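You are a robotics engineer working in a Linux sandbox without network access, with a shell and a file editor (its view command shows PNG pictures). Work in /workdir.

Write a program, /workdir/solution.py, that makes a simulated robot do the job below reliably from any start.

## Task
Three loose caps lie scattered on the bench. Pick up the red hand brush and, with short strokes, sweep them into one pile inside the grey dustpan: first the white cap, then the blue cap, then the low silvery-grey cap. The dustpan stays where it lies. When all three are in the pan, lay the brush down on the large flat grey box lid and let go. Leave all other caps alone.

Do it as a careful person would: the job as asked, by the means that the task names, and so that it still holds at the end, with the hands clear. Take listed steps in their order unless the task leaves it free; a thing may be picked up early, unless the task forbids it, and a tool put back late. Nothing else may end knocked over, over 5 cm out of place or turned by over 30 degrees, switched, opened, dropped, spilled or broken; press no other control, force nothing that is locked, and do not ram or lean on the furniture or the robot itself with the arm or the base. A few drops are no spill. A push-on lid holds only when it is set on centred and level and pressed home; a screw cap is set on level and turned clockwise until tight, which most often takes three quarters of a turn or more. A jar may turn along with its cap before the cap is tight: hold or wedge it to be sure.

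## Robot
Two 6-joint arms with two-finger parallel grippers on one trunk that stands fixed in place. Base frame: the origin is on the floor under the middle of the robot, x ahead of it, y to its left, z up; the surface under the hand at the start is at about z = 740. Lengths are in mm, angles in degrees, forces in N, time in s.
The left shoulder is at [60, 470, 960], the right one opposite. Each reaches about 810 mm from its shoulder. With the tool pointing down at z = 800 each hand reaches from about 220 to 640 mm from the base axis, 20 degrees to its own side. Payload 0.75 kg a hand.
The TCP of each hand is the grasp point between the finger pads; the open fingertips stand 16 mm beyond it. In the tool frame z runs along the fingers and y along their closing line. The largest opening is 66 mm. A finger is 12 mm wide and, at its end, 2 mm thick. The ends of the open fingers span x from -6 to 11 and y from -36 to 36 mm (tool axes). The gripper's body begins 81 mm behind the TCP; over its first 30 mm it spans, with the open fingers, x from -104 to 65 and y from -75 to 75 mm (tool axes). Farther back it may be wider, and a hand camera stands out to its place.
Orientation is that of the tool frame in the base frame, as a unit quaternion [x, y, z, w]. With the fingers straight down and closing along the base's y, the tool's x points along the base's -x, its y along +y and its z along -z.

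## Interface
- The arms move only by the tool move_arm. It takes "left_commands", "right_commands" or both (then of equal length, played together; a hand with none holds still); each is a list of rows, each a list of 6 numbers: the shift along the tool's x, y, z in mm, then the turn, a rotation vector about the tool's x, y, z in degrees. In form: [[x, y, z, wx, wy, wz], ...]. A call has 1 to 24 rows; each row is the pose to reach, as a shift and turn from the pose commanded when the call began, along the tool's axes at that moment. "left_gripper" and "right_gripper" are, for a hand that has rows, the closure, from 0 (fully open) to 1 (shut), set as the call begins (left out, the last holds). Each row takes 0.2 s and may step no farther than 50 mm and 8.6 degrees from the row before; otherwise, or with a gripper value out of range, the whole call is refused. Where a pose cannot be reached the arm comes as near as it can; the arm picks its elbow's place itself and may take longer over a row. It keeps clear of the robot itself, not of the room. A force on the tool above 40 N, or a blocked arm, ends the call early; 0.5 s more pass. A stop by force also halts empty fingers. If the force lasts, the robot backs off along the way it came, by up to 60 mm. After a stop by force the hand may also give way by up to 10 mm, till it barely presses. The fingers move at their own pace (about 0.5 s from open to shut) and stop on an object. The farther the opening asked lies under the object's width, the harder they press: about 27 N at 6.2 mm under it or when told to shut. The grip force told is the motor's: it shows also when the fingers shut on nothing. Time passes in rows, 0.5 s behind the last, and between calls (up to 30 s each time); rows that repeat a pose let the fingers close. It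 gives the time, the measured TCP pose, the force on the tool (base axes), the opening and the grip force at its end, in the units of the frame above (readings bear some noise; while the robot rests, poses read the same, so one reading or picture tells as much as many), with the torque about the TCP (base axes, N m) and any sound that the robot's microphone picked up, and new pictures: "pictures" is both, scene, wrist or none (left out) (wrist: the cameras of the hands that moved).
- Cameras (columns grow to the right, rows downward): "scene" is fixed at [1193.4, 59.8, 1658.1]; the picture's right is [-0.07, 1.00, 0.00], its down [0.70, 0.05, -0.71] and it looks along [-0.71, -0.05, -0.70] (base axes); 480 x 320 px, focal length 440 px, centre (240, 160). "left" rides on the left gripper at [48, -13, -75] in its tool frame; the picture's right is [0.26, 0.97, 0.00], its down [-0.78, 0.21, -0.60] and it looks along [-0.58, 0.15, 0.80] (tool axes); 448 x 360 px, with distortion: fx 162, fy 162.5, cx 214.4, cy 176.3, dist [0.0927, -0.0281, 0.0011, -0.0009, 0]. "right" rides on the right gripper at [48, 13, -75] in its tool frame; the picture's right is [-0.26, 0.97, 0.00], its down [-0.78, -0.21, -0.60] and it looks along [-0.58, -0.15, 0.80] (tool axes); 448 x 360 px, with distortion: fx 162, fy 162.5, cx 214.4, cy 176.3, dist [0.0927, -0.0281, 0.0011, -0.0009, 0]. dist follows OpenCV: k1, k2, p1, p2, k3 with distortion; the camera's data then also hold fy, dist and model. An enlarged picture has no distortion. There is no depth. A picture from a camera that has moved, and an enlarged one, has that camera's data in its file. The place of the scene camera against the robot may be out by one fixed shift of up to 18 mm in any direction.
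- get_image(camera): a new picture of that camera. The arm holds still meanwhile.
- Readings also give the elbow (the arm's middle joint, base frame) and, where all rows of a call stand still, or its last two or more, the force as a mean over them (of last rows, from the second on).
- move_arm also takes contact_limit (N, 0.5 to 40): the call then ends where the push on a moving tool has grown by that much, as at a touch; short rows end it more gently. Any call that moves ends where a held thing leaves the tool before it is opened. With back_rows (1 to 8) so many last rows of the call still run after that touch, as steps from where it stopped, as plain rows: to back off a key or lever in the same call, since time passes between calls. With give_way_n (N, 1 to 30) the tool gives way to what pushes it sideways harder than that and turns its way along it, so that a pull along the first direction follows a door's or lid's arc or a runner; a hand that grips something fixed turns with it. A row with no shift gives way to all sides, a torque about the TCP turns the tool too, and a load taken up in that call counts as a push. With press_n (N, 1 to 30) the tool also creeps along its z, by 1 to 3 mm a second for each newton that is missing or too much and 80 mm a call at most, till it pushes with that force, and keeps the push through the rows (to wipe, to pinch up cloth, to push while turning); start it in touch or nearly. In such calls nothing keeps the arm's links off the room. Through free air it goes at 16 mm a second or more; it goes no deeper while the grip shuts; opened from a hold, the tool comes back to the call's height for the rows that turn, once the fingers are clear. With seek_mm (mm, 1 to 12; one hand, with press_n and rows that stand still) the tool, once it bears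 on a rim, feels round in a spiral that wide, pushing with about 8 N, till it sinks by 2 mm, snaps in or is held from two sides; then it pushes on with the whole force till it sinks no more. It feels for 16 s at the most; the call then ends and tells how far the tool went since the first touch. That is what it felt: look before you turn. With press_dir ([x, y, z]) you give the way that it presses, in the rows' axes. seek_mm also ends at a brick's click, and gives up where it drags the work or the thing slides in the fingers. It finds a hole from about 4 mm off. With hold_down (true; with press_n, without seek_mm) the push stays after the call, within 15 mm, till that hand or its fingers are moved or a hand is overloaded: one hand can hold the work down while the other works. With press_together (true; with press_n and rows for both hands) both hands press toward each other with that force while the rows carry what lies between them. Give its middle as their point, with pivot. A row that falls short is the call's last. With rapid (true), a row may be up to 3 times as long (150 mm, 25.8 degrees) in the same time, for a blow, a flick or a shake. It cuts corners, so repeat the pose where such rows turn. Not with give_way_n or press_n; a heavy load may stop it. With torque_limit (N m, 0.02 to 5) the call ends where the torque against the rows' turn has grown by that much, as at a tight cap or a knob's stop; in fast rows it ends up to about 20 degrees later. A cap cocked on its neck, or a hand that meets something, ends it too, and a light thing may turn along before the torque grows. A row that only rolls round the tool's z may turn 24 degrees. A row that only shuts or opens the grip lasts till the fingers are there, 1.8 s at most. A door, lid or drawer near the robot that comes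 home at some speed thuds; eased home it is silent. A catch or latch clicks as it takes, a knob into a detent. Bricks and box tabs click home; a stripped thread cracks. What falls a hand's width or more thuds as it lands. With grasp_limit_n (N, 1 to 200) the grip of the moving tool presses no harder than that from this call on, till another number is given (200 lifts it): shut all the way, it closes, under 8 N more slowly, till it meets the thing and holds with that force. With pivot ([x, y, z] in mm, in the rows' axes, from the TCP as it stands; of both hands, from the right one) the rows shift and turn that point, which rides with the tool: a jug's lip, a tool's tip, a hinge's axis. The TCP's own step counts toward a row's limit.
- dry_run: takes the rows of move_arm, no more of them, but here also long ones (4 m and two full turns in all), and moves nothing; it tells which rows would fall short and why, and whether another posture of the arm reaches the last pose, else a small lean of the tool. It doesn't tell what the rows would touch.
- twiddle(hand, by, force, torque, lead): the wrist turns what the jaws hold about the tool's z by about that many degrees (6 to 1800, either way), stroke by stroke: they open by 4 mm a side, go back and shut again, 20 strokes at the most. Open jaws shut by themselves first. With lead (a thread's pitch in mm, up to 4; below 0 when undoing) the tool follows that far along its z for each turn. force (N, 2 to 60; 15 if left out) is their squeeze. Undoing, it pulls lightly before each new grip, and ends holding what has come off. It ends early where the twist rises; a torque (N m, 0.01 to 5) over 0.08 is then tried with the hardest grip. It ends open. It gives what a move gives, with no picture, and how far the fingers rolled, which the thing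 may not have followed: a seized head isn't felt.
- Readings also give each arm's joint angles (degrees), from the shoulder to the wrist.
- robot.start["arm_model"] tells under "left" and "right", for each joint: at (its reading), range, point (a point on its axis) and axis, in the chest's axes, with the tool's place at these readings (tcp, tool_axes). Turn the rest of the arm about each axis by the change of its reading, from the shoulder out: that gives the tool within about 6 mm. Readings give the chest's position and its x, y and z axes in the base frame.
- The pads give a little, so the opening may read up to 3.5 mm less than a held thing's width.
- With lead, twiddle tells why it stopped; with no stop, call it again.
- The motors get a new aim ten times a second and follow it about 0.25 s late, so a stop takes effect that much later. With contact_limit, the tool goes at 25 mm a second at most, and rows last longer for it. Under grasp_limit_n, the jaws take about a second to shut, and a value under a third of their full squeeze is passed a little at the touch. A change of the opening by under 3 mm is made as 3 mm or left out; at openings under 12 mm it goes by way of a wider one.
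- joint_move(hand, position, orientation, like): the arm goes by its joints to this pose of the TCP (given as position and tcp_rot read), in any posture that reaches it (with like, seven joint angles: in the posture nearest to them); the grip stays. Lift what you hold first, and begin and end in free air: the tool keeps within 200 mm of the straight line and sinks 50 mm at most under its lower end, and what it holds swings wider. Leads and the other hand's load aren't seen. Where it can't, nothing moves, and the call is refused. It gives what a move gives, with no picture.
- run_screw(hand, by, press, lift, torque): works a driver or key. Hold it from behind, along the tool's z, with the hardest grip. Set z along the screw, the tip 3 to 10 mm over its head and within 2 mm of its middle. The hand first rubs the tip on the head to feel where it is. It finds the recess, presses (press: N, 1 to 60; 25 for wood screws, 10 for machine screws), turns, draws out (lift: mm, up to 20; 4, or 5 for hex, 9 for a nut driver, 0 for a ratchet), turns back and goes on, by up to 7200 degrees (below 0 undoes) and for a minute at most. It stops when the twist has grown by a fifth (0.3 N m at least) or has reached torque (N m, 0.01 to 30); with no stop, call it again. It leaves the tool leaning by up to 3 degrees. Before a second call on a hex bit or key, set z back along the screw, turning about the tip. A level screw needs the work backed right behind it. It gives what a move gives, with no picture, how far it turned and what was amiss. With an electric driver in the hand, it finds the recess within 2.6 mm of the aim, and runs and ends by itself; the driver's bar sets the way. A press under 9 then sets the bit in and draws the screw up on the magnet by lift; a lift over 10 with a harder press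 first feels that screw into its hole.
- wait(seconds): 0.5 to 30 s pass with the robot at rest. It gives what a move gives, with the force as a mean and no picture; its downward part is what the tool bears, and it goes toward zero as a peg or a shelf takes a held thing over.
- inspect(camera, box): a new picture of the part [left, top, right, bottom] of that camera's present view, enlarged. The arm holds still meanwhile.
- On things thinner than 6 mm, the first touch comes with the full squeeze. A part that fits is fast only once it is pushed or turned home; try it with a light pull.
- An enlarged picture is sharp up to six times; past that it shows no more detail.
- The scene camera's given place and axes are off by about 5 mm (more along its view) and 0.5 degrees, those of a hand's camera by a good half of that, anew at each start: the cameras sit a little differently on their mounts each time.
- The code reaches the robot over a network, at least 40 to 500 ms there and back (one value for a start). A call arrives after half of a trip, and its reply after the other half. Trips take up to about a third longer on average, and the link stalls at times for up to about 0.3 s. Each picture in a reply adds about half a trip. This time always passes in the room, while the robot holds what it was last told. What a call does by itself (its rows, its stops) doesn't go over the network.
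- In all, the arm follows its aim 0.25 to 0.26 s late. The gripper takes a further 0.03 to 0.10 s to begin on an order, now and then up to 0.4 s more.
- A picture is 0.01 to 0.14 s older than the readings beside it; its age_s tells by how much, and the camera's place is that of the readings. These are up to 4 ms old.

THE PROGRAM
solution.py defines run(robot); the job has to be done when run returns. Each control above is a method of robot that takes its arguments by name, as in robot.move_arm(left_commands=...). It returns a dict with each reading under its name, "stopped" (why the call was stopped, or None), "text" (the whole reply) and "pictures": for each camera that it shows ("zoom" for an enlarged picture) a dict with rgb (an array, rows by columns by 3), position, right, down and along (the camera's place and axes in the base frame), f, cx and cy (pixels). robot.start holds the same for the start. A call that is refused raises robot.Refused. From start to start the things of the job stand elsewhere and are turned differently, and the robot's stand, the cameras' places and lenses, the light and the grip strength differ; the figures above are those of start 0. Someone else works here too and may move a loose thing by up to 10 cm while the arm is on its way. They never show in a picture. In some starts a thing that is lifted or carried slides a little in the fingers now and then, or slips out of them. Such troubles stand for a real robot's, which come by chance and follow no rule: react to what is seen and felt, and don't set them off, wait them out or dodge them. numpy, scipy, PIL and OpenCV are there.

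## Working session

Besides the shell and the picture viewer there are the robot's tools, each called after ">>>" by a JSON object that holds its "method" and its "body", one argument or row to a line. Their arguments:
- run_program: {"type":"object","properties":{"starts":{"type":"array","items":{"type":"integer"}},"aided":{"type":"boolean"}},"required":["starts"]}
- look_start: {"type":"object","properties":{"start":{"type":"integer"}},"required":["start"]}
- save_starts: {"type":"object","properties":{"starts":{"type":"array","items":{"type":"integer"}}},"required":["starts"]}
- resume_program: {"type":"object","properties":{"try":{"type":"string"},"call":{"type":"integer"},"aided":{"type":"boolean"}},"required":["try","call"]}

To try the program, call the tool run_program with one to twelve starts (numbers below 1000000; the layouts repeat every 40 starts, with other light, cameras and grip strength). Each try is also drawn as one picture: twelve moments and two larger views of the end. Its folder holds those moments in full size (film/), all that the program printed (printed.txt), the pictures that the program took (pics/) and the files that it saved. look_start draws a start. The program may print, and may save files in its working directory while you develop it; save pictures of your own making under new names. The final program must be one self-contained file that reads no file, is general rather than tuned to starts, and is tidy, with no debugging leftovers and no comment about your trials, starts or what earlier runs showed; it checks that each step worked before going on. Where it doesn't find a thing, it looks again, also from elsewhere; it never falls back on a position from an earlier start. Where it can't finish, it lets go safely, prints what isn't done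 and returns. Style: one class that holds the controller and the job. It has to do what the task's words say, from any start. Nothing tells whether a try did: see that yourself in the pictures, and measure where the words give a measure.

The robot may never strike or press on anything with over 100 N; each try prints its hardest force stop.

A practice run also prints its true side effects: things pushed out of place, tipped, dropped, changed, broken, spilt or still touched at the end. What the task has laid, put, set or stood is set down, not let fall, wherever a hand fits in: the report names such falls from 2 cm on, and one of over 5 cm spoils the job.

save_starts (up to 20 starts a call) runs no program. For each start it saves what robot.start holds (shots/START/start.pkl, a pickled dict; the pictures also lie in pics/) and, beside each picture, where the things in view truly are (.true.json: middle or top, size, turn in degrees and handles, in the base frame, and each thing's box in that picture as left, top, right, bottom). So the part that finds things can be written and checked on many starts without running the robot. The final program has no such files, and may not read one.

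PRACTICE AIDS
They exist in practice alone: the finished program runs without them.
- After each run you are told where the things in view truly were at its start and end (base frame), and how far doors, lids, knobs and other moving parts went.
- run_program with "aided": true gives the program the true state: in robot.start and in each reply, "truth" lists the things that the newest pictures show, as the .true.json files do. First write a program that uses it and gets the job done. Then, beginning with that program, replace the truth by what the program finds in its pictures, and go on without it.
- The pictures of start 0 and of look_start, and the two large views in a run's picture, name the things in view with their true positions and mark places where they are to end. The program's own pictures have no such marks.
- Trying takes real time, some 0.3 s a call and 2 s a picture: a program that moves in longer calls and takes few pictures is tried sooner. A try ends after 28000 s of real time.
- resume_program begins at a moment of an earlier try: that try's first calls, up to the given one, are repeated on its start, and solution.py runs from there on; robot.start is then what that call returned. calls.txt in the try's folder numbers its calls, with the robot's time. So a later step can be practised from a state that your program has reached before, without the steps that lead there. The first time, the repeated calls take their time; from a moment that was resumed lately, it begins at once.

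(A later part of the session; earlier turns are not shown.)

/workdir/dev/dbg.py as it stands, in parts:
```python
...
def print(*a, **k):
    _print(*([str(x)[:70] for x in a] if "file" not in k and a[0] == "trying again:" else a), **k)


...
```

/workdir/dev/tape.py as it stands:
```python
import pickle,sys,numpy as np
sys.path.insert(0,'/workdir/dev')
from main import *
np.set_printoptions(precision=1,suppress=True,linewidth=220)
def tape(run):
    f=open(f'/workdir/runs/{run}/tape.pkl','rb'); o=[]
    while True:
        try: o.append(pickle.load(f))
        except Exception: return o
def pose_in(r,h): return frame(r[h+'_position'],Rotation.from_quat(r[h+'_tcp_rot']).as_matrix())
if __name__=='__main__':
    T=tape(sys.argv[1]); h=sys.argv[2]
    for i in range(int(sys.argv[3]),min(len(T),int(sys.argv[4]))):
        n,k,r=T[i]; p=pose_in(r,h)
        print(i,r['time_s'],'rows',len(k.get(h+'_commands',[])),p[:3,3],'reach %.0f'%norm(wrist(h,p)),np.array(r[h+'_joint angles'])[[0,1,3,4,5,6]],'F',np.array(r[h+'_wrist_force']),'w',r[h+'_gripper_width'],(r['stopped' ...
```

```bash
cd /workdir; cat src/c_see.py
```

```text
    # ---------------------------------------------------------------- the map

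    def known(self, name):
        return name in self.found

    def pose_of(self, name):
        return place(self.state[SLOT[name]])

    def spot_of(self, name):
        return self.state[SLOT[name]][:3].copy()

    def reset(self, name, value, spread):
        """Set an entry of the state anew, independent of all that was learnt."""
        slot = SLOT[name]
        self.state[slot] = value
        self.cov[slot, :], self.cov[:, slot] = 0, 0
        self.cov[slot, slot] = np.diag(np.square(spread))

    def loosen(self, name, spread):
        self.cov[SLOT[name], SLOT[name]] += np.diag(np.square(spread))

    def guess(self, name, value):
        """Put a thing on the map at a rough place."""
        height, tilt = (3, 1.5 * DEG) if name == "brush" else (0.5, 0)
        self.reset(name, value, [60, 60, height, 0 if name in CAPS else 0.3, tilt, 0])

    def view_of(self, hand):
        """The newest picture of a hand's camera, prepared for measuring."""
        picture = self.reply["pictures"][hand]
        colour = np.log(cv2.GaussianBlur(picture["rgb"].astype(np.float32), (0, 0), 0.7) + 15)
        gain = np.interp(colour[..., 0], (GLARE - 0.05, GLARE + 0.02), (1.67, 3.6))  # blown out, red looks pale
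        yellow = 0.2 * np.maximum(0, colour[..., 1] - colour[..., 2] - 0.7)
        red = np.clip(gain * (colour[..., 0] - colour[..., 1:].max(-1) - yellow - 0.1), 0, 1).astype(np.float32)
        joints = inverse(hand, self.reading(hand))
        camera = frame(picture["position"], np.column_stack([picture[k] for k in ("right", "down", "along")]))
        lens = Record(focal=np.array([picture["f"], picture.get("fy", picture["f"])]),
                      centre=np.array([picture["cx"], picture["cy"]]) - 0.5, dist=picture.get("dist", np.zeros(5)),
                      mount=np.linalg.inv(forward(hand, joints)) @ camera,
                      free={held: free_mask(hand, held, red.shape, picture["cx"]) for held in (False, True)})
        self.lens[hand] = lens
        return Record(hand=hand, lens=lens, joints=joints + FLEX * gravity(hand, joints), colour=colour, red=red,
                      grey=colour.mean(-1), free=lens.free[self.holder == hand])

    @staticmethod
    def camera(view, state):
        """Where the camera truly was, by this state."""
        joints = view.joints + state[SLOT[view.hand]] + state[SLOT["wobble"]]
        return forward(view.hand, joints) @ view.lens.mount @ place(state[SLOT[view.hand + " camera"]])

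    def plan_view(self, view, image, points):
        """A picture's values at a grid of points, and where they are in free view."""
        pixels = project(view.lens, self.camera(view, self.state), points)
        return sample(image, pixels), sample(view.free, pixels)

    def solve(self, view, name, points, pixels, normals, sigma, start):
        """Fit the state so that a thing's points lie on these pixels, along the normals.

        Returns the state, its covariance, the misses in pixels and how surprising the fit is.
        """
        def misses(state):
            seen = project(view.lens, self.camera(view, state), apply(place(state[SLOT[name]]), points))
            return ((seen - pixels) * normals).sum(-1)

        active = [i for key in (view.hand, view.hand + " camera", "wobble", name)
                  for i in range(SLOT[key].start, SLOT[key].stop) if self.cov[i, i] > 0]
        state, slope = start, np.zeros((len(points), len(start)))
        for step in range(6):
            miss = misses(state)
            if step % 3 == 0:
                for i in active:
                    slope[:, i] = (misses(state + 1e-4 * (np.arange(len(state)) == i)) - miss) / 1e-4
            noise = sigma ** 2 * (1 + (miss / (3.0 if step < 2 else 1.0)) ** 2 * (name not in CAPS))
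            spread = slope @ self.cov @ slope.T
            total = spread + np.diag(noise)
            pull = np.linalg.solve(total, slope @ (state - self.state) - miss)
            state = self.state + self.cov @ slope.T @ pull
        shared = slope @ self.cov
        return state, self.cov - shared.T @ np.linalg.solve(total, shared), misses(state), pull @ spread @ pull

    def accept(self, name, state, cov):
        self.state, self.cov = state, (cov + cov.T) / 2
        self.reset("wobble", 0, WOBBLE_SPREAD)
        self.found.add(name)

    # ---------------------------------------------------------------- things with straight edges

    def match(self, view, name, value, span, turns, most):
        """The best places of a thing's outline within span of value, as states with their scores."""
        step, pose = 4.0, place(value)
        eye = self.camera(view, self.state)[:3, 3]
        near = len(turns) < 30
        outlines = []
        for turn in turns:
            pose = place(value + [0, 0, 0, turn, 0, 0])
            points, _, dark = edge_samples(name, local(pose, eye if near else value[:3] + [0, 0, 600]))
            if name == "pan" and not near:
                points, dark = points[points[:, 0] <= PAN_LIP], dark[points[:, 0] <= PAN_LIP]
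            outlines.append((apply(pose, points), dark @ pose[:3, :3].T))
        level = outlines[0][0][:, 2].mean()
        if near:
            outlines = [(eye + (p - eye) * (level - eye[2]) / (p[:, 2:] - eye[2]), d) for p, d in outlines]
        every = np.concatenate([p[:, :2] for p, _ in outlines])
        low, count = every.min(0) - span, (2 * np.asarray(span) / step).astype(int) + 1
        image, free = self.plan_view(view, view.red if name == "brush" else view.grey,
                                     grid(low, every.max(0) + span + 3 * step, step, level))
        gx, gy = np.gradient(cv2.GaussianBlur(image, (0, 0), 1.0))
        scale = free / (np.hypot(gx, gy) + (0.008 if name == "lid" else 0.025))
        gx, gy, toll = gx * scale, gy * scale, np.float32(0.3) * free
        scores = np.zeros((len(turns), *count), np.float32)
        for score, (points, dark) in zip(scores, outlines):
            fields = {}
            for (i, j), (dx, dy) in zip(np.rint((points[:, :2] - span - low) / step).astype(int), dark[:, :2].tolist()):
                if (dx, dy) not in fields:
                    fields[dx, dy] = -(gx * dx + gy * dy) / max(np.hypot(dx, dy), 0.1) - toll
                score += fields[dx, dy][i:i + count[0], j:j + count[1]]
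        shifts = (np.moveaxis(np.indices(count), 0, -1) * step - span)
        if near:
            scores -= 1.5 * np.log1p((norm(shifts) / 10) ** 2 + (np.array(turns)[:, None, None] / (4 * DEG)) ** 2)
        best = scores.max(0)
        return [(value + [*shifts[i, j], 0, turns[scores[:, i, j].argmax()], 0, 0], best[i, j])
                for i, j in peaks(best, -np.inf, 5, most)]

    def snap(self, view, name, state, span):
        """For each visible edge point of a thing, the nearby edge in the picture."""
        camera, pose = self.camera(view, state), place(state[SLOT[name]])
        points, along, dark = edge_samples(name, local(pose, camera[:3, 3]))
        pixels, ahead, aside = (project(view.lens, camera, apply(pose, points + by)) for by in (0, along, dark))
        normals = (ahead - pixels)[:, ::-1] * [1, -1] / np.maximum(norm(ahead - pixels), 1e-9)[:, None]
        normals *= np.sign(((aside - pixels) * normals).sum(-1))[:, None]
        offsets = np.arange(-span - 1, span + 1.1, 0.25)
        profile = sample(view.red if name == "brush" else view.grey,
                         pixels[:, None] + offsets[:, None] * normals[:, None])
        drop, offsets = profile[:, :-8] - profile[:, 8:], offsets[4:-4]
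        best = (drop * np.exp(-0.5 * (offsets / span) ** 2)).argmax(1)
        visible = (sample(view.free, pixels[None])[0] > 0) & (norm(apply(pose, points) - camera[:3, 3]) < 800)
        least = {"brush": 0.2, "lid": 0.025}.get(name, 0.07)
        good = visible & (drop[np.arange(len(best)), best] > least) & (abs(offsets[best]) < span)
        if name == "lid":  # it has the colour of the bench round it, so glare hides its edges
            beside = project(view.lens, camera, apply(pose, points + np.array([-15, 25, 50])[:, None, None] * dark))
            inside, *outside = sample(view.colour, beside)
            visible &= ((inside - np.maximum(*outside)).max(-1) < 0.35) & (good | (profile.min(1) < GLARE - 0.03))
            good &= visible
        return points[good], (pixels + offsets[best, None] * normals)[good], normals[good], visible.sum()

    def fit(self, view, name, value):
        """Pull a thing's outline from value onto the picture's edges; the map stays as it is."""
        state = self.state.copy()
        state[SLOT[name]] = value
        for span in (14, 7, 3, 2) if name == "brush" else (5, 3, 2):
            points, pixels, normals, visible = self.snap(view, name, state, span)
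            if len(points) < 10:
                return Record(score=-np.inf, sure=False, visible=visible)
            state, cov, miss, surprise = self.solve(view, name, points, pixels, normals, 1.5, state)
        hits = int((abs(miss) < 1).sum())
        return Record(state=state, cov=cov, surprise=surprise, visible=visible, score=hits - 0.7 * (visible - hits),
                      sure=hits >= max(14, 0.55 * visible))

    def try_anew(self, view, name, value):
        """Like fit, but as if the thing had never been seen."""
        kept = self.state.copy(), self.cov.copy()
        self.guess(name, value)
        result = self.fit(view, name, value)
        self.state, self.cov = kept
        return result

    def track(self, view, name):
        """Update a known thing from a view: True if seen, False if missing, None if out of view."""
        value = self.state[SLOT[name]].copy()
        expected = self.snap(view, name, self.state, 2)[3]
        if expected < 14:
            return None
        span, turns = (40, 2) if name == "bench" else (110, 7)
        turns, results = np.arange(-turns, turns + 1) * 3 * DEG, []
        for moved, _ in self.match(view, name, value, (span, span), turns, 2 if name == "pan" else 1):
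            result = self.fit(view, name, moved)
            if name != "bench" and (not result.sure or result.surprise > 25):
                result = self.try_anew(view, name, moved)
                result.sure &= result.score > 18
                result.score -= 8  # a thing more likely stays where it is
            results.append(result)
        result = max(results, key=lambda result: (result.sure, result.score))
        if not result.sure or result.surprise > 25:
            return False if expected > 25 else None
        self.accept(name, result.state, result.cov)
        return True

    def search(self, views, name, middle, span, turns, z=BENCH, pitch=0.0, roll=0.0):
        """Look for a thing anywhere in a region of these views and put it on the map."""
        rough = [(score, view, value) for view in views
                 for value, score in self.match(view, name, np.array([*middle, z, 0, pitch, roll]), span, turns, 2)]
        results = []
        for _, view, value in sorted(rough, key=lambda found: -found[0])[:4]:
            starts = [value]
            if name == "pan":
                starts.append(value + [*(PAN_LIP * way(value[3])), np.pi, 0, 0])
            for start in starts:
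                (start, _), = self.match(view, name, start, (24, 24), np.arange(-2, 3) * 2 * DEG, 1)
                results.append((self.try_anew(view, name, start), view))
        best, first = max(results, key=lambda found: found[0].score)
        if not best.sure or best.score < 15:
            return False
        self.accept(name, best.state, best.cov)
        for view in views:
            if view is not first:
                self.track(view, name)
        return True

    def search_brush(self, views, middle, span, z=BENCH):
        """Search for the brush in each way that it can rest and point; keep what all views bear out best."""
        before, outcomes = (self.state, self.cov), []
        for (height, pitch, roll), turns in product(RESTS, np.split(ALL_ROUND, 2)):
            self.state, self.cov = (part.copy() for part in before)
            if self.search(views, "brush", middle, span, turns, z + height, pitch, roll):
                support = [self.brush_support(view) for view in views]
                outcomes.append((sum(support) + 5 * (roll == 0), self.state, self.cov))
        _, self.state, self.cov = max(outcomes, key=lambda outcome: outcome[0], default=(0, *before))
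        return bool(outcomes)

    def brush_support(self, view):
        """How well a view agrees with the map's brush: in its outline, and in where the yellow bristles are."""
        points, _, _, visible = self.snap(view, "brush", self.state, 2)
        brush, support = self.pose_of("brush"), 1.7 * len(points) - 0.7 * visible
        eye = local(brush, self.camera(view, self.state)[:3, 3])
        if visible > 20 and eye[2] < abs(eye[1]):
            colour, free = self.plan_view(view, view.colour, apply(brush, grid((10, -8), (110, 9), 4, 22)))
            yellow = colour[..., 1] - colour[..., 2] - np.median(view.colour[:110, :, 1] - view.colour[:110, :, 2])
            support += 15 * free.mean() * np.sign(np.median(yellow) - 0.13)
        return support

    # ---------------------------------------------------------------- caps

    def rings(self, view, low, high):
        """What looks like a cap in a region: its rim's middle, and how blue and how white it is."""
        def response(z):
            return ring_response(*self.plan_view(view, view.colour, grid(low, high, 2.0, z)), 2.0)

        low, high = low - CAP_RADIUS, high + CAP_RADIUS
        foot = cv2.dilate(response(BENCH + 2), np.ones((5, 5)))
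        scores = {height: 0.6 * response(BENCH + height + 1) + 0.4 * foot for height in set(CAPS.values())}
        circle = np.array([way(a) for a in np.arange(0, 360, 15) * DEG])
        camera, found = self.camera(view, self.state), []
        eye = camera[:3, 3]
        for i, j in peaks(np.maximum(*scores.values()), 0.43, 18, 6):
            around = np.s_[max(i - 4, 0):i + 5, max(j - 4, 0):j + 5]
            rims, fits = {}, {}
            for height, score in scores.items():
                fits[height] = score[around].max()
                weight = np.maximum(score[around] - 0.8 * fits[height], 1e-9)
                cells = grid(low, high, 2.0, BENCH + height + 1)[around]
                rims[height] = (cells * weight[..., None]).sum((0, 1)) / weight.sum()
            rim = rims[max(fits, key=fits.get)]
            colour, free = self.plan_view(view, view.colour, rim + np.array([12, 20, 25, 55])[:, None, None] * circle)
            cut_off = min(*(rim[:2] - low), *(high - rim[:2])) < CAP_RADIUS + 6
            if cut_off or free[2].mean() < 0.8 or norm(rim - eye) > 700 or self.edge_room(rim) < 0:
                continue
            around = np.percentile(colour[3], 65, axis=0)
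            tint = np.median(colour[:2], (0, 1)) - around
            blue, light = tint[2] - tint[0], np.percentile(colour[:3].mean(-1), 20) - around.mean()
            stain = blue < -0.2 and light < -0.1 and max(fits.values()) < 0.52
            if not stain:
                pixels = {height: project(view.lens, camera, rims[height]) for height in rims}
                found.append(Record(view=view, spot=rim, rims=rims, pixels=pixels, score=max(fits.values()),
                                    blue=blue, light=light))
        return found
```

View /workdir/pics/z.png

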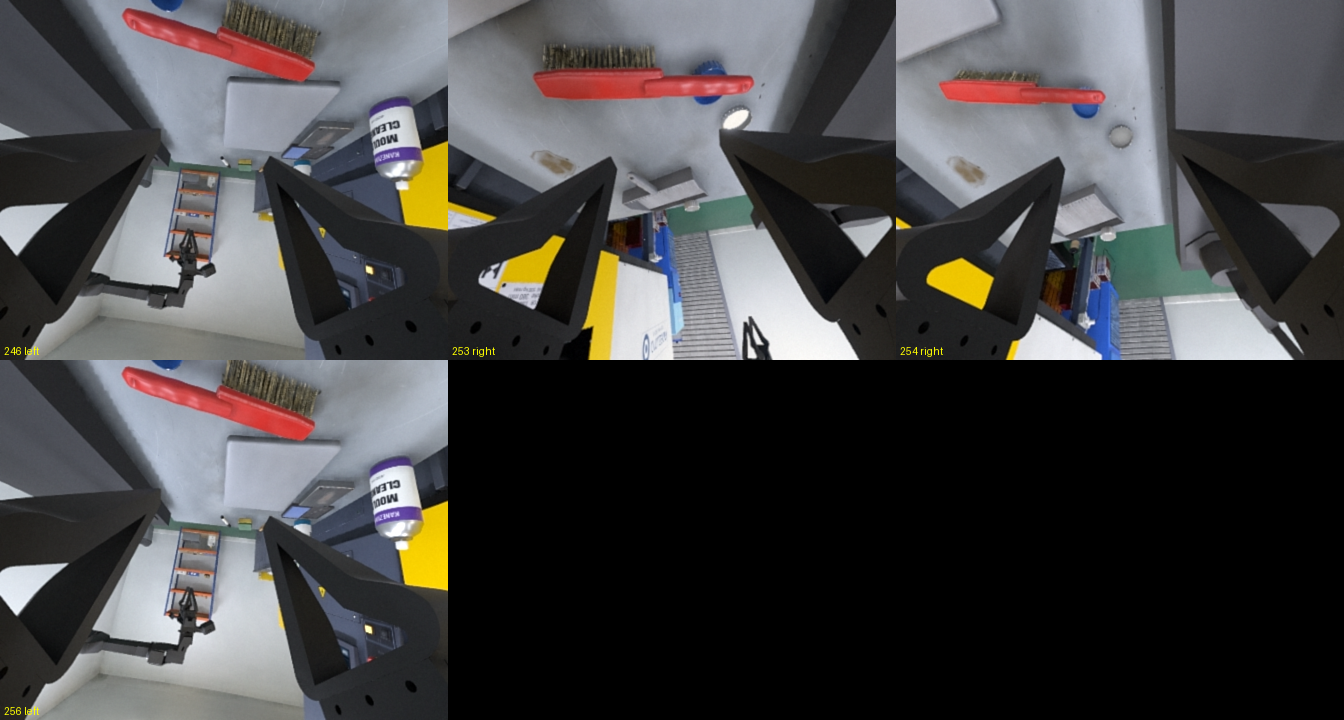

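```bash
cd /workdir; cat src/d_look.py
```

```text
    def see_cap(self, name, ring):
        """Update a cap from a ring that was taken for it."""
        view, height = ring.view, CAPS[name] + 1
        rim = ring.rims[CAPS[name]]
        value = np.array([*rim[:2], BENCH, 0, 0, 0])
        if not self.known(name) or norm(rim[:2] - self.spot_of(name)[:2]) > 9:
            self.guess(name, value)
        start = self.state.copy()
        start[SLOT[name]] = value
        pixel = ring.pixels[CAPS[name]]
        state, cov, _, _ = self.solve(view, name, np.array([(0, 0, height)] * 2), pixel, np.eye(2), 1.2, start)
        self.accept(name, state, cov)

    def track_caps(self, view, middle, lost):
        """Update the caps that a view shows round a place, and give their names; a lost cap may be anywhere."""
        rings = self.rings(view, middle[:2] - 170, middle[:2] + 170)

        def merit(name, ring):
            if ring is None:
                return 0.0
            if (ring.blue > 0.35) != (name == "blue"):
                return -np.inf
            spread = 8 + min(12, np.sqrt(self.cov[SLOT[name], SLOT[name]][0, 0]))
            looks = {"white": 8 * min(0, ring.light - 0.05), "grey": -4 * max(0, ring.light - 0.1), "blue": 2}[name]
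            strayed = np.log1p((norm((ring.spot - self.spot_of(name))[:2]) / spread) ** 2)
            if self.stroke and self.stroke.name == name:  # the brush may have left it behind
                track = np.linspace(self.stroke.start, self.spot_of(name), 9)
                strayed = min(strayed, 0.8 + np.log1p((norm((ring.spot - track)[:, :2]).min() / spread) ** 2))
            return 16 * (ring.score - 0.36) + looks - (min(strayed, 2.2) if name == lost else strayed)

        best = max(permutations(rings + [None] * len(CAPS), len(CAPS)), key=lambda pick: sum(map(merit, CAPS, pick)))
        seen = [(name, ring) for name, ring in zip(CAPS, best) if ring]
        for name, ring in seen:
            self.see_cap(name, ring)
        return [name for name, _ in seen]

    def search_caps(self, views):
        """Find the caps anywhere in these views and tell them apart by their colour."""
        groups = []
        rings = [ring for view in views for ring in self.rings(view, np.array([150, -350]), np.array([820, 560]))]
        for ring in sorted(rings, key=lambda ring: -ring.score):
            near = [group for group in groups if norm((group[0].spot - ring.spot)[:2]) < 32]
            if near:
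                near[0].append(ring)
            elif ring.score > 0.52:
                groups.append([ring])
        groups.sort(key=lambda group: -sum(ring.score - 0.4 for ring in group))
        blue = [group for group in groups if group[0].blue > 0.35]
        pale = [group for group in groups if group[0].blue <= 0.35][:2]
        pale.sort(key=lambda group: -min(ring.light for ring in group))
        if not blue or len(pale) < 2:
            return False
        white, grey = (min(ring.light for ring in group) for group in pale)
        if white < grey + 0.08:
            return False
        for name, group in zip(CAPS, (pale[0], blue[0], pale[1])):
            for ring in reversed(group):
                self.see_cap(name, ring)
        return True

    # ---------------------------------------------------------------- looking

    def survey(self):
        """Find everything, from more and more places till all is found."""
        views = []
        for stations in SURVEY:
            for station in stations:
                targets = {hand: tool(at, heading * DEG, tilt * DEG)
                           for hand, (at, heading, tilt) in zip(SIDE, (station[:3], station[3:]))}
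                self.move({hand: self.flight(hand, target) for hand, target in targets.items()}, pictures=True)
                views += [self.view_of(hand) for hand in SIDE]
            left, right = views[0::2], views[1::2]
            if not self.known("pan"):
                self.search(left[-len(stations):], "pan", (520, 300), (300, 320), ALL_ROUND)
            if not self.known("bench"):
                self.search(left, "bench", (210, 500), (80, 220), np.arange(-3, 4) * 2 * DEG)
            for some, others in ((right, left), (left, right)):
                if not self.known("lid") and self.search(some, "lid", (560, -300), (220, 300), ALL_ROUND[:45]):
                    for view in others:
                        self.track(view, "lid")
            for view in right[-len(stations):] * self.known("bench"):
                self.track(view, "bench")
            if not self.known("brush"):
                self.search_brush(right, (360, -280), (240, 340))
            if self.known("bench") and not self.known("white"):
                self.search_caps(views)
            missing = [name for name in (*EDGES, *CAPS) if not self.known(name)]
            if not missing:
                return
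        raise RuntimeError("not found: " + ", ".join(missing))

    def viewpoint(self, hand, wanted, welcome, tried):
        """A pose from which the hand's camera sees the wanted points, and if it can the welcome ones."""
        holding, lens, land = self.holder == hand, self.lens[hand], self.terrain(CAPS)
        if holding:
            tilts, heights, aims = (40, 26), (0, 60), ((-0.62, -0.66), (-0.85, -0.58), (-0.5, -0.5), (-0.9, -0.8))
        else:
            tilts, heights, aims = (0, 18, 36), (110, 190), ((0.1, -0.55), (0.5, -0.5), (-0.2, -0.7), (0.05, -0.3))
        points, middle = np.vstack([wanted, welcome]), wanted.mean(0)
        now, options = inverse(hand, self.pose(hand)), []
        for heading, tilt, height in product(np.arange(0, 360, 15) * DEG, tilts, heights):
            upright = tool(shoulder(hand) * [1, 1, 0] + [250, 0, 0], heading, tilt * DEG)
            upright = raised(upright, self.aloft(hand, upright)[2, 3] + height)
            for x, y in aims:
                camera = upright @ lens.mount
                ray = camera[:3, :3] @ [x * SIDE[hand], y, 1]
                pose = shifted(upright, middle - camera[:3, 3] - ray * (middle[2] - camera[2, 3]) / ray[2])
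                if not reachable(hand, pose, self.held(hand)) or self.door_gap(pose, self.held(hand)) < 28:
                    continue
                camera = pose @ lens.mount
                eye = camera[:3, 3]
                seen = sample(lens.free[holding], project(lens, camera, points)[None])[0] > 0
                sight = points + (eye - points) * (np.linspace(3, 50, 30)[:, None, None] / (eye[2] - points[:, 2:]))
                seen &= (land.height[cells_at(sight)] < sight[..., 2] - BENCH).all(0)
                score = 10 * seen[:len(wanted)].mean() + 2.5 * seen[len(wanted):].sum() / max(len(welcome), 1)
                score -= 0.8 * abs(inverse(hand, pose) - now).max() + norm(eye - middle) / 250
                score -= 0.15 * max(0, 35 - np.arctan2(eye[2] - middle[2], norm((eye - middle)[:2])) / DEG)
                if holding:  # the brush is best held over the bare bench
                    under = apply(pose @ np.linalg.inv(self.grip), [(-60, 0, 0), BRUSH_MIDDLE, (120, 0, 0)])
                    score -= np.clip(2 - self.edge_room(under[1]) / 40, 0, 1.6)
                    score -= 0.7 * (land.outside[cells_at(under)] < 5).mean()
                options.append((score - sum(4 * np.exp(-(norm(eye - other) / 110) ** 2) for other in tried), pose))
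        return max(options, key=lambda option: option[0])[1] if options else None

    def look(self, hand, wanted, welcome=np.zeros((0, 3)), tried=None):
        """Take a picture of some points, and update the pan, the lid and the bench from it."""
        if self.holder == "left" and self.seat()[1] > MOST_SLIDE:
            self.put_aside()
        pose = self.viewpoint(hand, wanted, welcome, tried or [])
        if pose is None:
            return None
        self.fly(hand, pose, pictures=True)
        view = self.view_of(hand)
        if tried is not None:
            tried.append((pose @ view.lens.mount)[:3, 3])
        self.loosen(hand, WOBBLE_SPREAD / 2)
        self.loosen("pan", [1.5, 1.5, 0, 0.3 * DEG, 0, 0])
        bare = self.without_caps(view)
        view.seen = {name: self.track(bare, name) for name in ("pan", "bench", "lid")}
        self.pan_age = {True: 0, None: self.pan_age + 1, False: np.inf}[view.seen["pan"]]
        self.note_seat(view)
        self.note_door(view)
        return view

    def note_door(self, view):
        """Measure how far ahead the machine stands, if the view looks down on the lower edge of its yellow door."""
        camera = self.camera(view, self.state)
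        edge = grid((DOOR_X - 40, camera[1, 3] - 400), (DOOR_X + 160, camera[1, 3] + 400), 4, DOOR_Z)
        above, below = (sample(view.colour, project(view.lens, camera, edge + [0, 0, z])) for z in (4, -4))
        fitting = (above[..., 1] - above[..., 2] > 0.5) & (below[..., 0] - below[..., 1] < 0.2)
        votes = (fitting * np.maximum(0, np.exp(above[..., 1]) - np.exp(below[..., 1]))).sum(1)
        if votes.max() > 4000 and camera[2, 3] - DOOR_Z > (DOOR_X - camera[0, 3]) / 3:
            self.doors.append(edge[votes > 0.8 * votes.max(), 0, 0].mean())

    def without_caps(self, view):
        """The view, with the places where the map has caps left out."""
        camera, free = self.camera(view, self.state), view.free.copy()
        for name, height in CAPS.items():
            outline = [(CAP_RADIUS + 5) * way(a) + [0, 0, z] for a in ALL_ROUND[::6] for z in (0, height + 5)]
            pixels = project(view.lens, camera, self.spot_of(name) + outline)
            if local(camera, self.spot_of(name))[2] > 60:
                cv2.fillConvexPoly(free, cv2.convexHull(pixels.astype(np.int32)), 0)
        return Record(**{**vars(view), "free": free})

    def note_seat(self, view):
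        """Measure how the brush sits in the left hand, by where its head ends and how wide its handle shows."""
        if not self.holder == view.hand == "left":
            return
        lens, camera, middle = view.lens, GRIP["left"] @ view.lens.mount, np.array([GRIP_ALONG, 0, HANDLE_HEIGHT])
        slopes = np.arange(24, -40, -0.25) * DEG
        ends = middle + [[rot_y(slope) @ [HEAD_ARM, side, -0.5] for slope in slopes] for side in range(-12, 13, 4)]
        self.casts.append(np.median((view.colour - view.grey[..., None])[(view.free > 0) & (view.red < 0.1)], 0))
        colour = sample(view.colour, project(lens, camera, ends)) - np.median(self.casts, 0)
        red, green, blue = np.moveaxis(colour, -1, 0)
        pink = np.median(red - green - 0.11 * np.maximum(0, green - blue), 0)
        slope = slopes[np.clip(pink - 0.12, -0.1, 0.03).cumsum().argmax()]
        pixels = grid((170, 1), (440, 170), 3, 0)[..., :2].reshape(-1, 2)
        rays = cv2.undistortPoints(((pixels - lens.centre) / lens.focal)[:, None], np.eye(3), np.array(lens.dist))[:, 0]
        rays = np.column_stack([rays, np.ones(len(rays))]) @ camera[:3, :3].T
        votes = np.where(sample(view.red, pixels[None])[0] > 0.25, 1, -0.6)

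        def agreement(seat):
            axis, offset = rot_y(slope - seat[0] / HEAD_ARM)[:, 0], middle + [0, seat[1], -seat[0]] - camera[:3, 3]
            across = np.cross(axis, rays)
            ahead = np.cross(across, axis) @ offset > 0
            return (ahead & (abs(across @ offset) < HANDLE_RADIUS * norm(across))) @ votes

        slide, _ = max(product(range(-12, 27), (-3, -1.5, 0, 1.5, 3)), key=agreement)
        self.seats.append((slope, slide + 3.5))  # the handle's corners make it look that much nearer

    def seat(self):
        """The pitch of the brush in the left hand and how far it has slid down; in doubt, its tip is taken as low."""
        slope, slide = np.maximum(np.median(self.seats[-3:], 0), self.seats[-1])
        return slope - slide / HEAD_ARM, slide

    def lip_points(self):
        return apply(self.pose_of("pan"), list(product((0, PAN_LIP), np.linspace(-118, 118, 7), [8])))

    def find_pan(self, hand):
        views, tried = [], []
        for _ in range(4):
            view = self.look(hand, self.lip_points(), tried=tried)
            if view is None:
                break
            views.append(view)
            if view.seen["pan"]:
                return
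        if not views or not self.search(views, "pan", self.spot_of("pan")[:2], (160, 160), ALL_ROUND):
            raise RuntimeError("the dustpan isn't to be seen")
        self.pan_age = 0

    def find_cap(self, name):
        """Look at a cap: where it should be, where it was, then round that place, then all over the bench."""
        last, tried = self.spot_of(name), []
        spots = [last] * 2 + [self.stroke.start if self.stroke else last] * 2
        spots += [last + 100 * way(a * DEG) for a in range(0, 360, 72)]
        spots += sorted(grid((270, -150), (760, 560), 160, BENCH).reshape(-1, 3), key=lambda spot: norm(spot - last))
        ring = np.array([r * way(a * DEG) + [0, 0, z] for r, z in ((29, 10), (48, 26)) for a in range(0, 360, 45)])
        for count in range(len(spots)):
            spot = spots[count]
            near = norm(spot - self.spot_of("pan")) < 260
            view = self.look("left", spot + ring, self.lip_points()[:None if near else 0], tried)
            if view is not None and name in self.track_caps(view, spot, name if count else None):
                if not count or norm(self.spot_of(name) - spot) < 40:
                    return
                spots.insert(count + 1, self.spot_of(name))
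        raise RuntimeError(f"the {name} cap isn't to be seen")

    def brush_points(self):
        return apply(self.pose_of("brush"), list(product(np.linspace(-160, 160, 9), (-30, 30), [HANDLE_HEIGHT])))

    def over_lid(self, points):
        return (abs(local(self.pose_of("lid"), points)[..., :2]) < LID_HALF).all(-1)

    def find_brush(self):
        """Look at the brush from two places or more, with the nearer hand, and find out how it lies."""
        last, views, tried = self.spot_of("brush"), [], []
        points, z = self.brush_points(), BENCH + LID_HEIGHT * self.over_lid(apply(self.pose_of("brush"), BRUSH_MIDDLE))
        for shift in [np.zeros(3)] * 3 + [170 * way(a * DEG) for a in range(0, 360, 60)]:
            view = self.look("left" if (last + shift)[1] > -30 else "right", points + shift, tried=tried)
            views += [view] if view is not None else []
            if len(views) > 1 and self.search_brush(views[-3:], (last + shift)[:2], (170, 170), z):
                return
        self.found.discard("brush")
        self.survey()

    def check_brush(self, hand):
        """Whether the hand sees the brush, its butt too, from close by where the map has it; the map is refined."""
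        before = self.spot_of("brush")
        self.loosen("brush", [4, 4, 1, 1 * DEG, 0, 0])
        for _ in range(3):
            view = self.look(hand, self.brush_points(), tried=self.blind)
            if view is None or not self.track(view, "brush") or norm(self.spot_of("brush") - before) > 25:
                return False
            if (self.snap(view, "brush", self.state, 2)[0][:, 0] < -128).sum() > 2:
                break
        self.blind = []
        return True
```

```bash
cd /workdir/dev; python tape.py 103_start2017 left 24 32;  python - <<'E'
from tape import *
T=tape('103_start2017')
for i in (246,247,248,249):
    n,k,r=T[i]; print(i,n,{a:b for a,b in k.items() if 'commands' not in a}); print(np.array(k['left_commands'])[-4:]); print(r['text'][:700]); print()
E
```

```text
24 71.8 rows 0 [ 331.1  547.1 1100.5] reach 438 [-13.8 -15.4  98.7  -2.9  95.1   4.5] F [4.4 1.2 0.2] w 66.0 
25 76.3 rows 19 [366.8  -0.9 967. ] reach 517 [ 47.6  28.3  74.   31.9  59.9 -71.7] F [-11.9  12.2  -0.9] w 66.0 
26 79.9 rows 14 [ 309.7 -102.9  868.7] reach 564 [ 76.   50.4  54.3 -36.4  61.3  75.2] F [-4.7 22.7  1. ] w 66.0 
27 81.8 rows 6 [ 308.4 -103.8  805.7] reach 562 [ 76.1  56.4  54.9 -38.1  56.8  79.1] F [-2.   4.   4.7] w 66.0 
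28 83.5 rows 3 [ 307.9 -104.7  805.1] reach 562 [ 76.1  56.4  55.  -38.1  56.4  78.8] F [-0.3 -0.5  4.7] w 21.6 
29 86.5 rows 12 [305.4 -91.5 930.2] reach 566 [ 76.1  44.5  53.2 -33.9  67.9  70.3] F [-6.4 26.3 -3.5] w 21.6 
30 87.8 rows 3 [305.6 -92.  930.2] reach 566 [ 76.1  44.5  53.2 -33.9  67.8  70.3] F [-2.4  6.   0.4] w 21.8 
31 88.9 rows 2 [305.8 -92.  930.1] reach 566 [ 76.1  44.5  53.1 -33.9  67.8  70.3] F [-4.1 17.3 -2.5] w 21.6 
246 move_arm {'pictures': 'wrist'}
[[   6.4 -452.4   89.1   29.   -23.9  101.9]
 [  33.9 -482.8   93.3   32.5  -24.3  108.3]
 [  64.4 -510.8   97.2   36.3  -24.5  114.6]
 [  97.7 -536.1  101.    40.3  -24.4  120.7]]
time_s: 718.5
left_position: [429.2, 20.0, 1017.7]
left_tcp_rot: [0.758, 0.57, -0.218, 0.23]
left_wrist_force: [-16.3, 13.7, -4.4]
left_moment: [-0.02, -0.26, 0.18]
left_gripper_width: 66.0
left_gripper_force: 0.0
left_joint angles: [40.8, 31.1, 0.0, 60.5, 32.2, 68.8, -72.0]
left_elbow: [216.1, 334.9, 1186.0]
right_position: [333.8, -542.4, 1105.1]
right_tcp_rot: [0.165, 0.986, -0.001, 0.001]
right_wrist_force: [9.7, -2.2, 3.4]
right_moment: [-0.16, -0.28, -0.03]
right_gripper_width: 65.8
right_gripper_force: 0.0
right_joint angles: [-14.7, -14.0, 0.0, 96.4, -0.1, 97.5, 4.1]
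right_elbow: [45.9, -465.8, 1266.2]
left joints allow a turn about the tool's z of: [100.0, -240.0]
chest position: [0

247 move_arm {'left_gripper': 0.0}
[[-45.   14.4 107.8 -40.2   0.2 -56.4]
 [-42.4   3.5 120.  -43.5   0.4 -62.3]
 [-39.3  -9.6 131.9 -46.9   0.6 -68.3]
 [-36.  -25.  143.6 -50.2   0.7 -74.4]]
time_s: 722.4
left_position: [384.4, -90.8, 922.6]
left_tcp_rot: [0.119, 0.935, -0.063, 0.329]
left_wrist_force: [-8.4, 23.4, -1.0]
left_moment: [-0.22, -0.06, -0.18]
left_gripper_width: 66.0
left_gripper_force: 0.0
left_joint angles: [68.6, 48.0, 0.0, 49.5, -34.2, 60.0, 65.5]
left_elbow: [155.9, 225.0, 1117.0]
right_position: [333.3, -542.2, 1105.1]
right_tcp_rot: [0.165, 0.986, -0.001, 0.0]
right_wrist_force: [9.2, -1.6, 2.4]
right_moment: [-0.15, -0.19, -0.07]
right_gripper_width: 65.8
right_gripper_force: 0.0
right_joint angles: [-14.8, -14.0, 0.0, 96.5, -0.1, 97.5, 4.1]
right_elbow: [45.9, -466.0, 1265.0]
left joints allow a turn about the tool's z of: [240.0, -110.0]
chest position: [0

248 move_arm {}
[[24.6 -0.4 31.1 -0.   0.6  0.6]
 [33.  -0.7 42.4  0.   0.6  0.7]
 [39.2 -0.9 50.4  0.1  0.7  0.7]
 [39.2 -0.9 50.4  0.1  0.7  0.7]]
time_s: 724.7
left_position: [385.3, -95.0, 860.8]
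left_tcp_rot: [0.121, 0.936, -0.06, 0.326]
left_wrist_force: [1.9, -3.5, 5.0]
left_moment: [0.27, 0.19, 0.21]
left_gripper_width: 66.0
left_gripper_force: 0.0
left_joint angles: [68.6, 53.1, 0.0, 51.6, -36.3, 54.5, 69.8]
left_elbow: [160.8, 213.0, 1092.9]
right_position: [332.9, -542.5, 1105.1]
right_tcp_rot: [0.165, 0.986, -0.001, 0.0]
right_wrist_force: [6.8, -1.5, 1.6]
right_moment: [-0.15, -0.2, -0.05]
right_gripper_width: 65.8
right_gripper_force: 0.1
right_joint angles: [-14.8, -14.1, 0.0, 96.5, -0.1, 97.6, 4.1]
right_elbow: [45.0, -466.0, 1264.9]
left joints allow a turn about the tool's z of: [240.0, -100.0]
chest position: [0.1, 0.1

249 move_arm {'grasp_limit_n': 200, 'left_gripper': 1.0}
[[0. 0. 0. 0. 0. 0.]
 [0. 0. 0. 0. 0. 0.]
 [0. 0. 0. 0. 0. 0.]]
time_s: 726.4
left_position: [384.1, -94.2, 856.0]
left_tcp_rot: [0.124, 0.936, -0.06, 0.325]
left_wrist_force: [-3.8, 12.0, 1.2]
left_mean force: [-1.31, 4.91, 2.51]
left_moment: [-0.23, -0.01, -0.2]
left_gripper_width: 0.0
left_gripper_force: 26.1
left_joint angles: [68.6, 53.1, 0.0, 52.5, -36.6, 53.8, 70.1]
left_elbow: [160.8, 213.0, 1092.9]
right_position: [332.7, -542.5, 1105.1]
right_tcp_rot: [0.165, 0.986, -0.001, 0.0]
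right_wrist_force: [6.4, -1.1, 1.2]
right_mean force: [6.99, -1.52, 1.61]
right_moment: [-0.11, -0.14, 0.0]
right_gripper_width: 65.8
right_gripper_force: 0.2
right_joint angles: [-14.8, -14.1, 0.0, 96.5, -0.1, 97.6, 4.1]
right_elbow: [45.0, -466.0, 1264.9]
left joints 
```

```bash
cd /workdir; cat build.sh; ls dev | tr '\n' ' '; cat dev/dbg.py 2>/dev/null || cat src/dbg* ; cd dev; python tape.py 103_start2017 left 152 168; python - <<'E'
from tape import *
T=tape('103_start2017')
print(T[156][2]['text'][:400]); print(T[156][2]['stopped']); print(T[156][2].keys())
E
```

```text
#!/bin/bash
cd /workdir/src; cat a_head.py b_move.py c_see.py d_look.py e_plan.py f_job.py > ../dev/main.py
if [ -n "$1" ]; then cat ../dev/main.py "../dev/$1.py" > ../solution.py; else cp ../dev/main.py ../solution.py; fi
python3 -m py_compile ../solution.py; wc -l ../dev/main.py
__pycache__ base.py bench.py camerr.py cases collect.py common.py cover.py cover2.py creep.py cs.py ctl.py dbg.py door.py doordata.py dooreval.py dragx.py dx.py ed.py ed2.py ed3.py ed4.py ed5.py ed6.py errmodel.py ex.py exp.py f.sh far.py feas.py fexp.py gap.py gexp.py gexp_body.py grab.py held.py hexp.py hist.py hp.py hyst.py hyst2.py inhand.py jexp.py judge.py jumps.py kicks.py l10.py landings.pkl landings.py lay.py lg.sh lip.py lipstat.py main.py main_090.py main_101.py main_old.py mc.py mcbad.pkl mock.py mont.py nk.py offline.py offline2.py offvar.py ov.py panmoves.py pantrack.py pexp.py pexp_body.py phantom.py pk.py plan.py plantest.py planviz.py plat.py prof.pkl puts.py r0.txt r1.txt regr.py replay.py rgrip.py ringdata.py ringdata0.pkl ringdata1.pkl ringdbg.py ringeval.py rows.py rp.py rput.py rput2.py rput3.py rput4.py rroll.py rv.py rv2.py rv3.py sb.py seat.pkl seat.py seat2.py seat3.py seat4.py seat5.py seat6.py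 seat7.py seatdata.py see.py short.py slides.pkl slides.py slides2.py slides3.py slides4.py slides5.py slides6.py slides7.py slip.py slope.pkl slope2.py slope3.py slope4.py slopedata.py stops.py stopx.py sv.py svcmp.py svcmp2.py t1.py t1019.py t1025.py t2.py t3.py t4.py t556.py t_bias.py t_cap.py t_f2.py t_f3.py t_f4.py t_f5.py t_f6.py t_fl.py t_force.py t_lean.py t_marg.py t_marg2.py t_plan2.py t_reach.py t_rest.py t_see.py t_spot.py t_st.py t_tip.py t_x.py tape.py td.py td0.pkl td1.pkl td2.py tdrop.py texp.py tints.py tints0.pkl tints1.pkl tints2.py tlay.py tnear.py tops.py tput.py tputr.py truecam.py views.py vp.py wallx.py xg.py 

# ---- debugging footer
import pickle, time, traceback
np.set_printoptions(precision=1, suppress=True, linewidth=220)
LOG = open("log.txt", "w")


def log(*a):
    print(*a, file=LOG, flush=True)


class Tape:
    def __init__(s, robot):
        s.robot, s.start, s.Refused, s.n, s.pics = robot, robot.start, robot.Refused, 0, 0
        s.file = open("tape.pkl", "wb"); pickle.dump(("start", {}, dict(robot.start)), s.file)
        s.truth = []
        s.note(robot.start)

    def note(s, r):
        if r.get("truth"): s.truth = r["truth"]

    def __getattr__(s, name):
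        def call(**k):
            r = getattr(s.robot, name)(**k); s.n += 1
            pickle.dump((name, k, dict(r, state=s.me.state.copy(), holder=s.me.holder)), s.file); s.file.flush(); s.note(r)
            if r.get("stopped"): log("   STOPPED", s.n, r["stopped"][:50])
            return r
        return call


def true_of(truth, name, near):
    kinds = {"white": "ribbed cap", "blue": "ribbed cap", "grey": "short-shot cap", "pan": "dustpan", "lid": "packing box lid", "brush": "hand brush"}
    c = [t for t in truth if t["name"] == kinds.get(name)]
    if not c: return None
    t = min(c, key=lambda t: norm(np.array(t.get("centre", t.get("top")))[:2] - near[:2]))
    p, a = np.array(t.get("centre", t.get("top")), float), t.get("yaw", 0) * DEG
    if name == "pan": p, a = p + 171.5 * way(a), a + np.pi
    return p, a


def err(self, name):
    v = self.state[SLOT[name]]; t = true_of(self.robot.truth, name, v)
    o = f"{name}{v[:2].round().astype(int)}"
    if name not in CAPS: o += f"/{wrap(v[3]) / DEG:.0f}"
    if name == "brush": o += f"/r{v[5] / DEG:.0f}/z{v[2] - BENCH:.0f}"
    if t is not None:
        o += f" e{(v[:2] - t[0][:2]).round().astype(int)}"
        if name not in CAPS: o += f"/{wrap((v[3] - t[1]) * (2 if name == 'lid' else 1)) / DEG / (2 if name == 'lid' else 1):.1f}"
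    return o


def traced(name, after=None):
    inner = getattr(Sweeper, name)

    def outer(self, *a, **k):
        try:
            r = inner(self, *a, **k)
        except Exception as e:
            log(f"[{self.robot.n} {self.reply['time_s']:.0f}s] {name} raised {str(e)[:40]}"); raise
        log(f"[{self.robot.n} {self.reply['time_s']:.0f}s] {name}", after(self, r, *a, **k) if after else "")
        return r
    setattr(Sweeper, name, outer)


def stroke_text(self, st, name):
    at = local(self.pose_of("pan"), self.spot_of(name))[:2]
    if st is None: return f"{name} at {at} stays"
    return (f"{name} at {at} dir {wrap(st.direction) / DEG:.0f} turn {wrap(st.direction - self.state[SLOT['pan']][3]) / DEG:.0f} L {st.length} hold {(st.hold / [1, 1, DEG, DEG]).round()}"
            f" {'MOUNT gap %.0f' % st.gap if st.mounts else ''} price {st.price:.1f}")


def seat_text(self):
    return f"{self.seat()[0] / DEG:.0f}/{self.seat()[1]:.0f}" if self.seats else ""


def cap_text(self, r, name):
    e = getattr(self, "expected", {}).pop(name, None); o = ""
    if e is not None:
        d = rot_z(-e[1]) @ (self.spot_of(name) - e[0]); o = f" OFF along {d[0]:.0f} side {d[1]:.0f}"
    return err(self, name) + " " + err(self, "pan") + f" door {np.median(self.doors):.0f} age {self.pan_age} seat {seat_text(self)} w {self.opening('left'):.1f}" + o


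def swept_text(self, r, name, st):
    self.expected = {name: (self.spot_of(name), st.direction)}
    return ""


traced("survey", lambda self, r: "\n   " + "\n   ".join(err(self, n) for n in (*EDGES, *CAPS)) + f"\n   offs {self.state[:12] / DEG}")
traced("take", lambda self, r, hand, *a: f"{hand} w {self.opening(hand):.1f} seat {seat_text(self)}")
traced("settle", lambda self, r: seat_text(self))
traced("put", lambda self, r, pose: err(self, "brush"))
traced("check_brush", lambda self, r, hand: f"{hand} {r} " + err(self, "brush"))
traced("search_brush", lambda self, r, *a: f"{r} " + err(self, "brush"))
traced("find_brush", lambda self, r: err(self, "brush"))
traced("find_pan", lambda self, r, hand: err(self, "pan"))
traced("find_lid", lambda self, r: err(self, "lid"))
traced("find_cap", cap_text)
traced("next_stroke", stroke_text)
traced("sweep_stroke", swept_text)
traced("look", lambda self, r, hand, *a, **k: f"{hand} {r.seen if r else None}")
traced("track_caps", lambda self, r, *a: r)


_print = print
def print(*a, **k):
    _print(*([str(x)[:70] for x in a] if "file" not in k and a[0] == "trying again:" else a), **k)


def run(robot):
    t = time.time(); s = Sweeper(Tape(robot)); s.robot.me = s
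    try:
        s.work()
    except Exception:
        log(traceback.format_exc()); print("CRASH", traceback.format_exc().splitlines()[-3:])
    print(f"calls {s.robot.n} swept {len(s.swept)} laid {s.laid} wall {time.time() - t:.0f}")
152 428.1 rows 6 [380.1 -53.1 980.3] reach 589 [ 62.6  44.9  38.3 -12.6  79.2  31. ] F [-12.2  26.1  -7. ] w 0.0 
153 433.9 rows 3 [379.7 -54.1 980.1] reach 589 [ 62.6  45.2  37.9 -12.7  79.4  31. ] F [-2.1  5.9  2. ] w 66.0 
154 438.6 rows 20 [459.3 109.9 975.2] reach 511 [44.5 23.4 76.2 -7.7 60.7 14.2] F [ 14.9 -15.6   1.6] w 66.0 
155 443.2 rows 19 [452.  -59.6 852.9] reach 564 [42.9 54.6 54.2 50.3 51.7 95.4] F [-16.8  14.5   4.1] w 43.9 
156 445.3 rows 7 [457.2 -62.7 795.5] reach 561 [42.8 60.4 55.9 59.  45.2 83.7] F [ 4.7 -3.9  1.1] w 43.9 stopped in row 7 (
157 450.9 rows 24 [336.6  55.6 982.6] reach 520 [46.5 25.4 72.8 25.7 79.3 83.9] F [-3.4  4.7  0.5] w 43.9 
158 454.0 rows 12 [412.7  49.8 978.2] reach 522 [ 53.6  25.7  72.2 -11.3  62.8  23.7] F [ 1.  -0.3  3.2] w 43.9 
159 456.8 rows 10 [ 201.9   37.9 1055. ] reach 427 [ 81.   -1.7 101.7 -28.3  50.   44.8] F [  3.1 -14.6   2.9] w 43.9 
160 462.3 rows 3 [ 200.6   38.5 1055.9] reach 425 [ 81.3  -2.1 102.  -28.9  49.9  45.1] F [ 2.3 -5.3 -2.3] w 66.0 
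161 464.2 rows 5 [318.4  72.4 978.7] reach 403 [ 65.4   5.5 107.8 -34.4  37.6  53.2] F [0.  0.4 5.7] w 66.0 
162 469.4 rows 21 [446.5 -80.6 860.4] reach 567 [45.1 55.  52.7 50.1 48.4 98.8] F [-17.3  15.2   3.5] w 43.9 
163 471.5 rows 7 [452.8 -79.8 795. ] reach 564 [44.6 61.5 54.1 59.  42.3 88.4] F [-14.9  18.8  30.5] w 43.9 
164 475.7 rows 3 [453.7 -80.  795.3] reach 564 [44.6 61.5 54.1 58.9 42.1 88.9] F [-2.9  2.7  0.6] w 0.0 
165 477.3 rows 3 [453.7 -80.2 796. ] reach 564 [44.6 61.5 53.9 58.8 42.3 88.5] F [0.  1.3 1.7] w 66.0 
166 482.9 rows 24 [ 338.6   23.6 1035. ] reach 533 [46.7 23.8 68.  32.1 76.7 95.8] F [-9.  10.5 -5.5] w 66.0 
167 486.6 rows 14 [ 404.3   36.5 1024.4] reach 537 [ 55.2  24.2  66.4 -10.9  67.3  26.5] F [-5.8  7.7  0. ] w 66.0 
time_s: 445.3
left_position: [457.2, -62.7, 795.5]
left_tcp_rot: [-0.569, 0.705, -0.305, -0.294]
left_wrist_force: [4.7, -3.9, 1.1]
left_moment: [0.89, 0.11, 0.13]
left_gripper_width: 43.9
left_gripper_force: 0.2
left_joint angles: [42.8, 60.4, 0.0, 55.9, 59.0, 45.2, 83.7]
left_elbow: [273.0, 273.1, 1056.1]
right_position: [331.1, -540.6, 1103.9]
right_tcp_rot: [0.163, 0.987, 0.002, 0.002]
right_w
stopped in row 7 (left hand): the force on the tool passed its limit at 40 N (the readings are from after the stop); the commanded pose is now the measured one
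dict_keys(['stopped', 'text', 'time_s', 'left_position', 'left_tcp_rot', 'left_wrist_force', 'left_moment', 'left_gripper_width', 'left_gripper_force', 'left_joint angles', 'left_elbow', 'right_position', 'right_tcp_rot', 'right_wrist_force', 'right_moment', 'right_gripper_width', 'right_gripper_force', 'right_joint angles', 'right_elbow', "left joints allow a turn about the tool's z of", 'chest position', 'chest axes', 'stops so far', 'stopped in row 7 (left hand)', 'truth', 'pictures', 'state', 'holder'])
```

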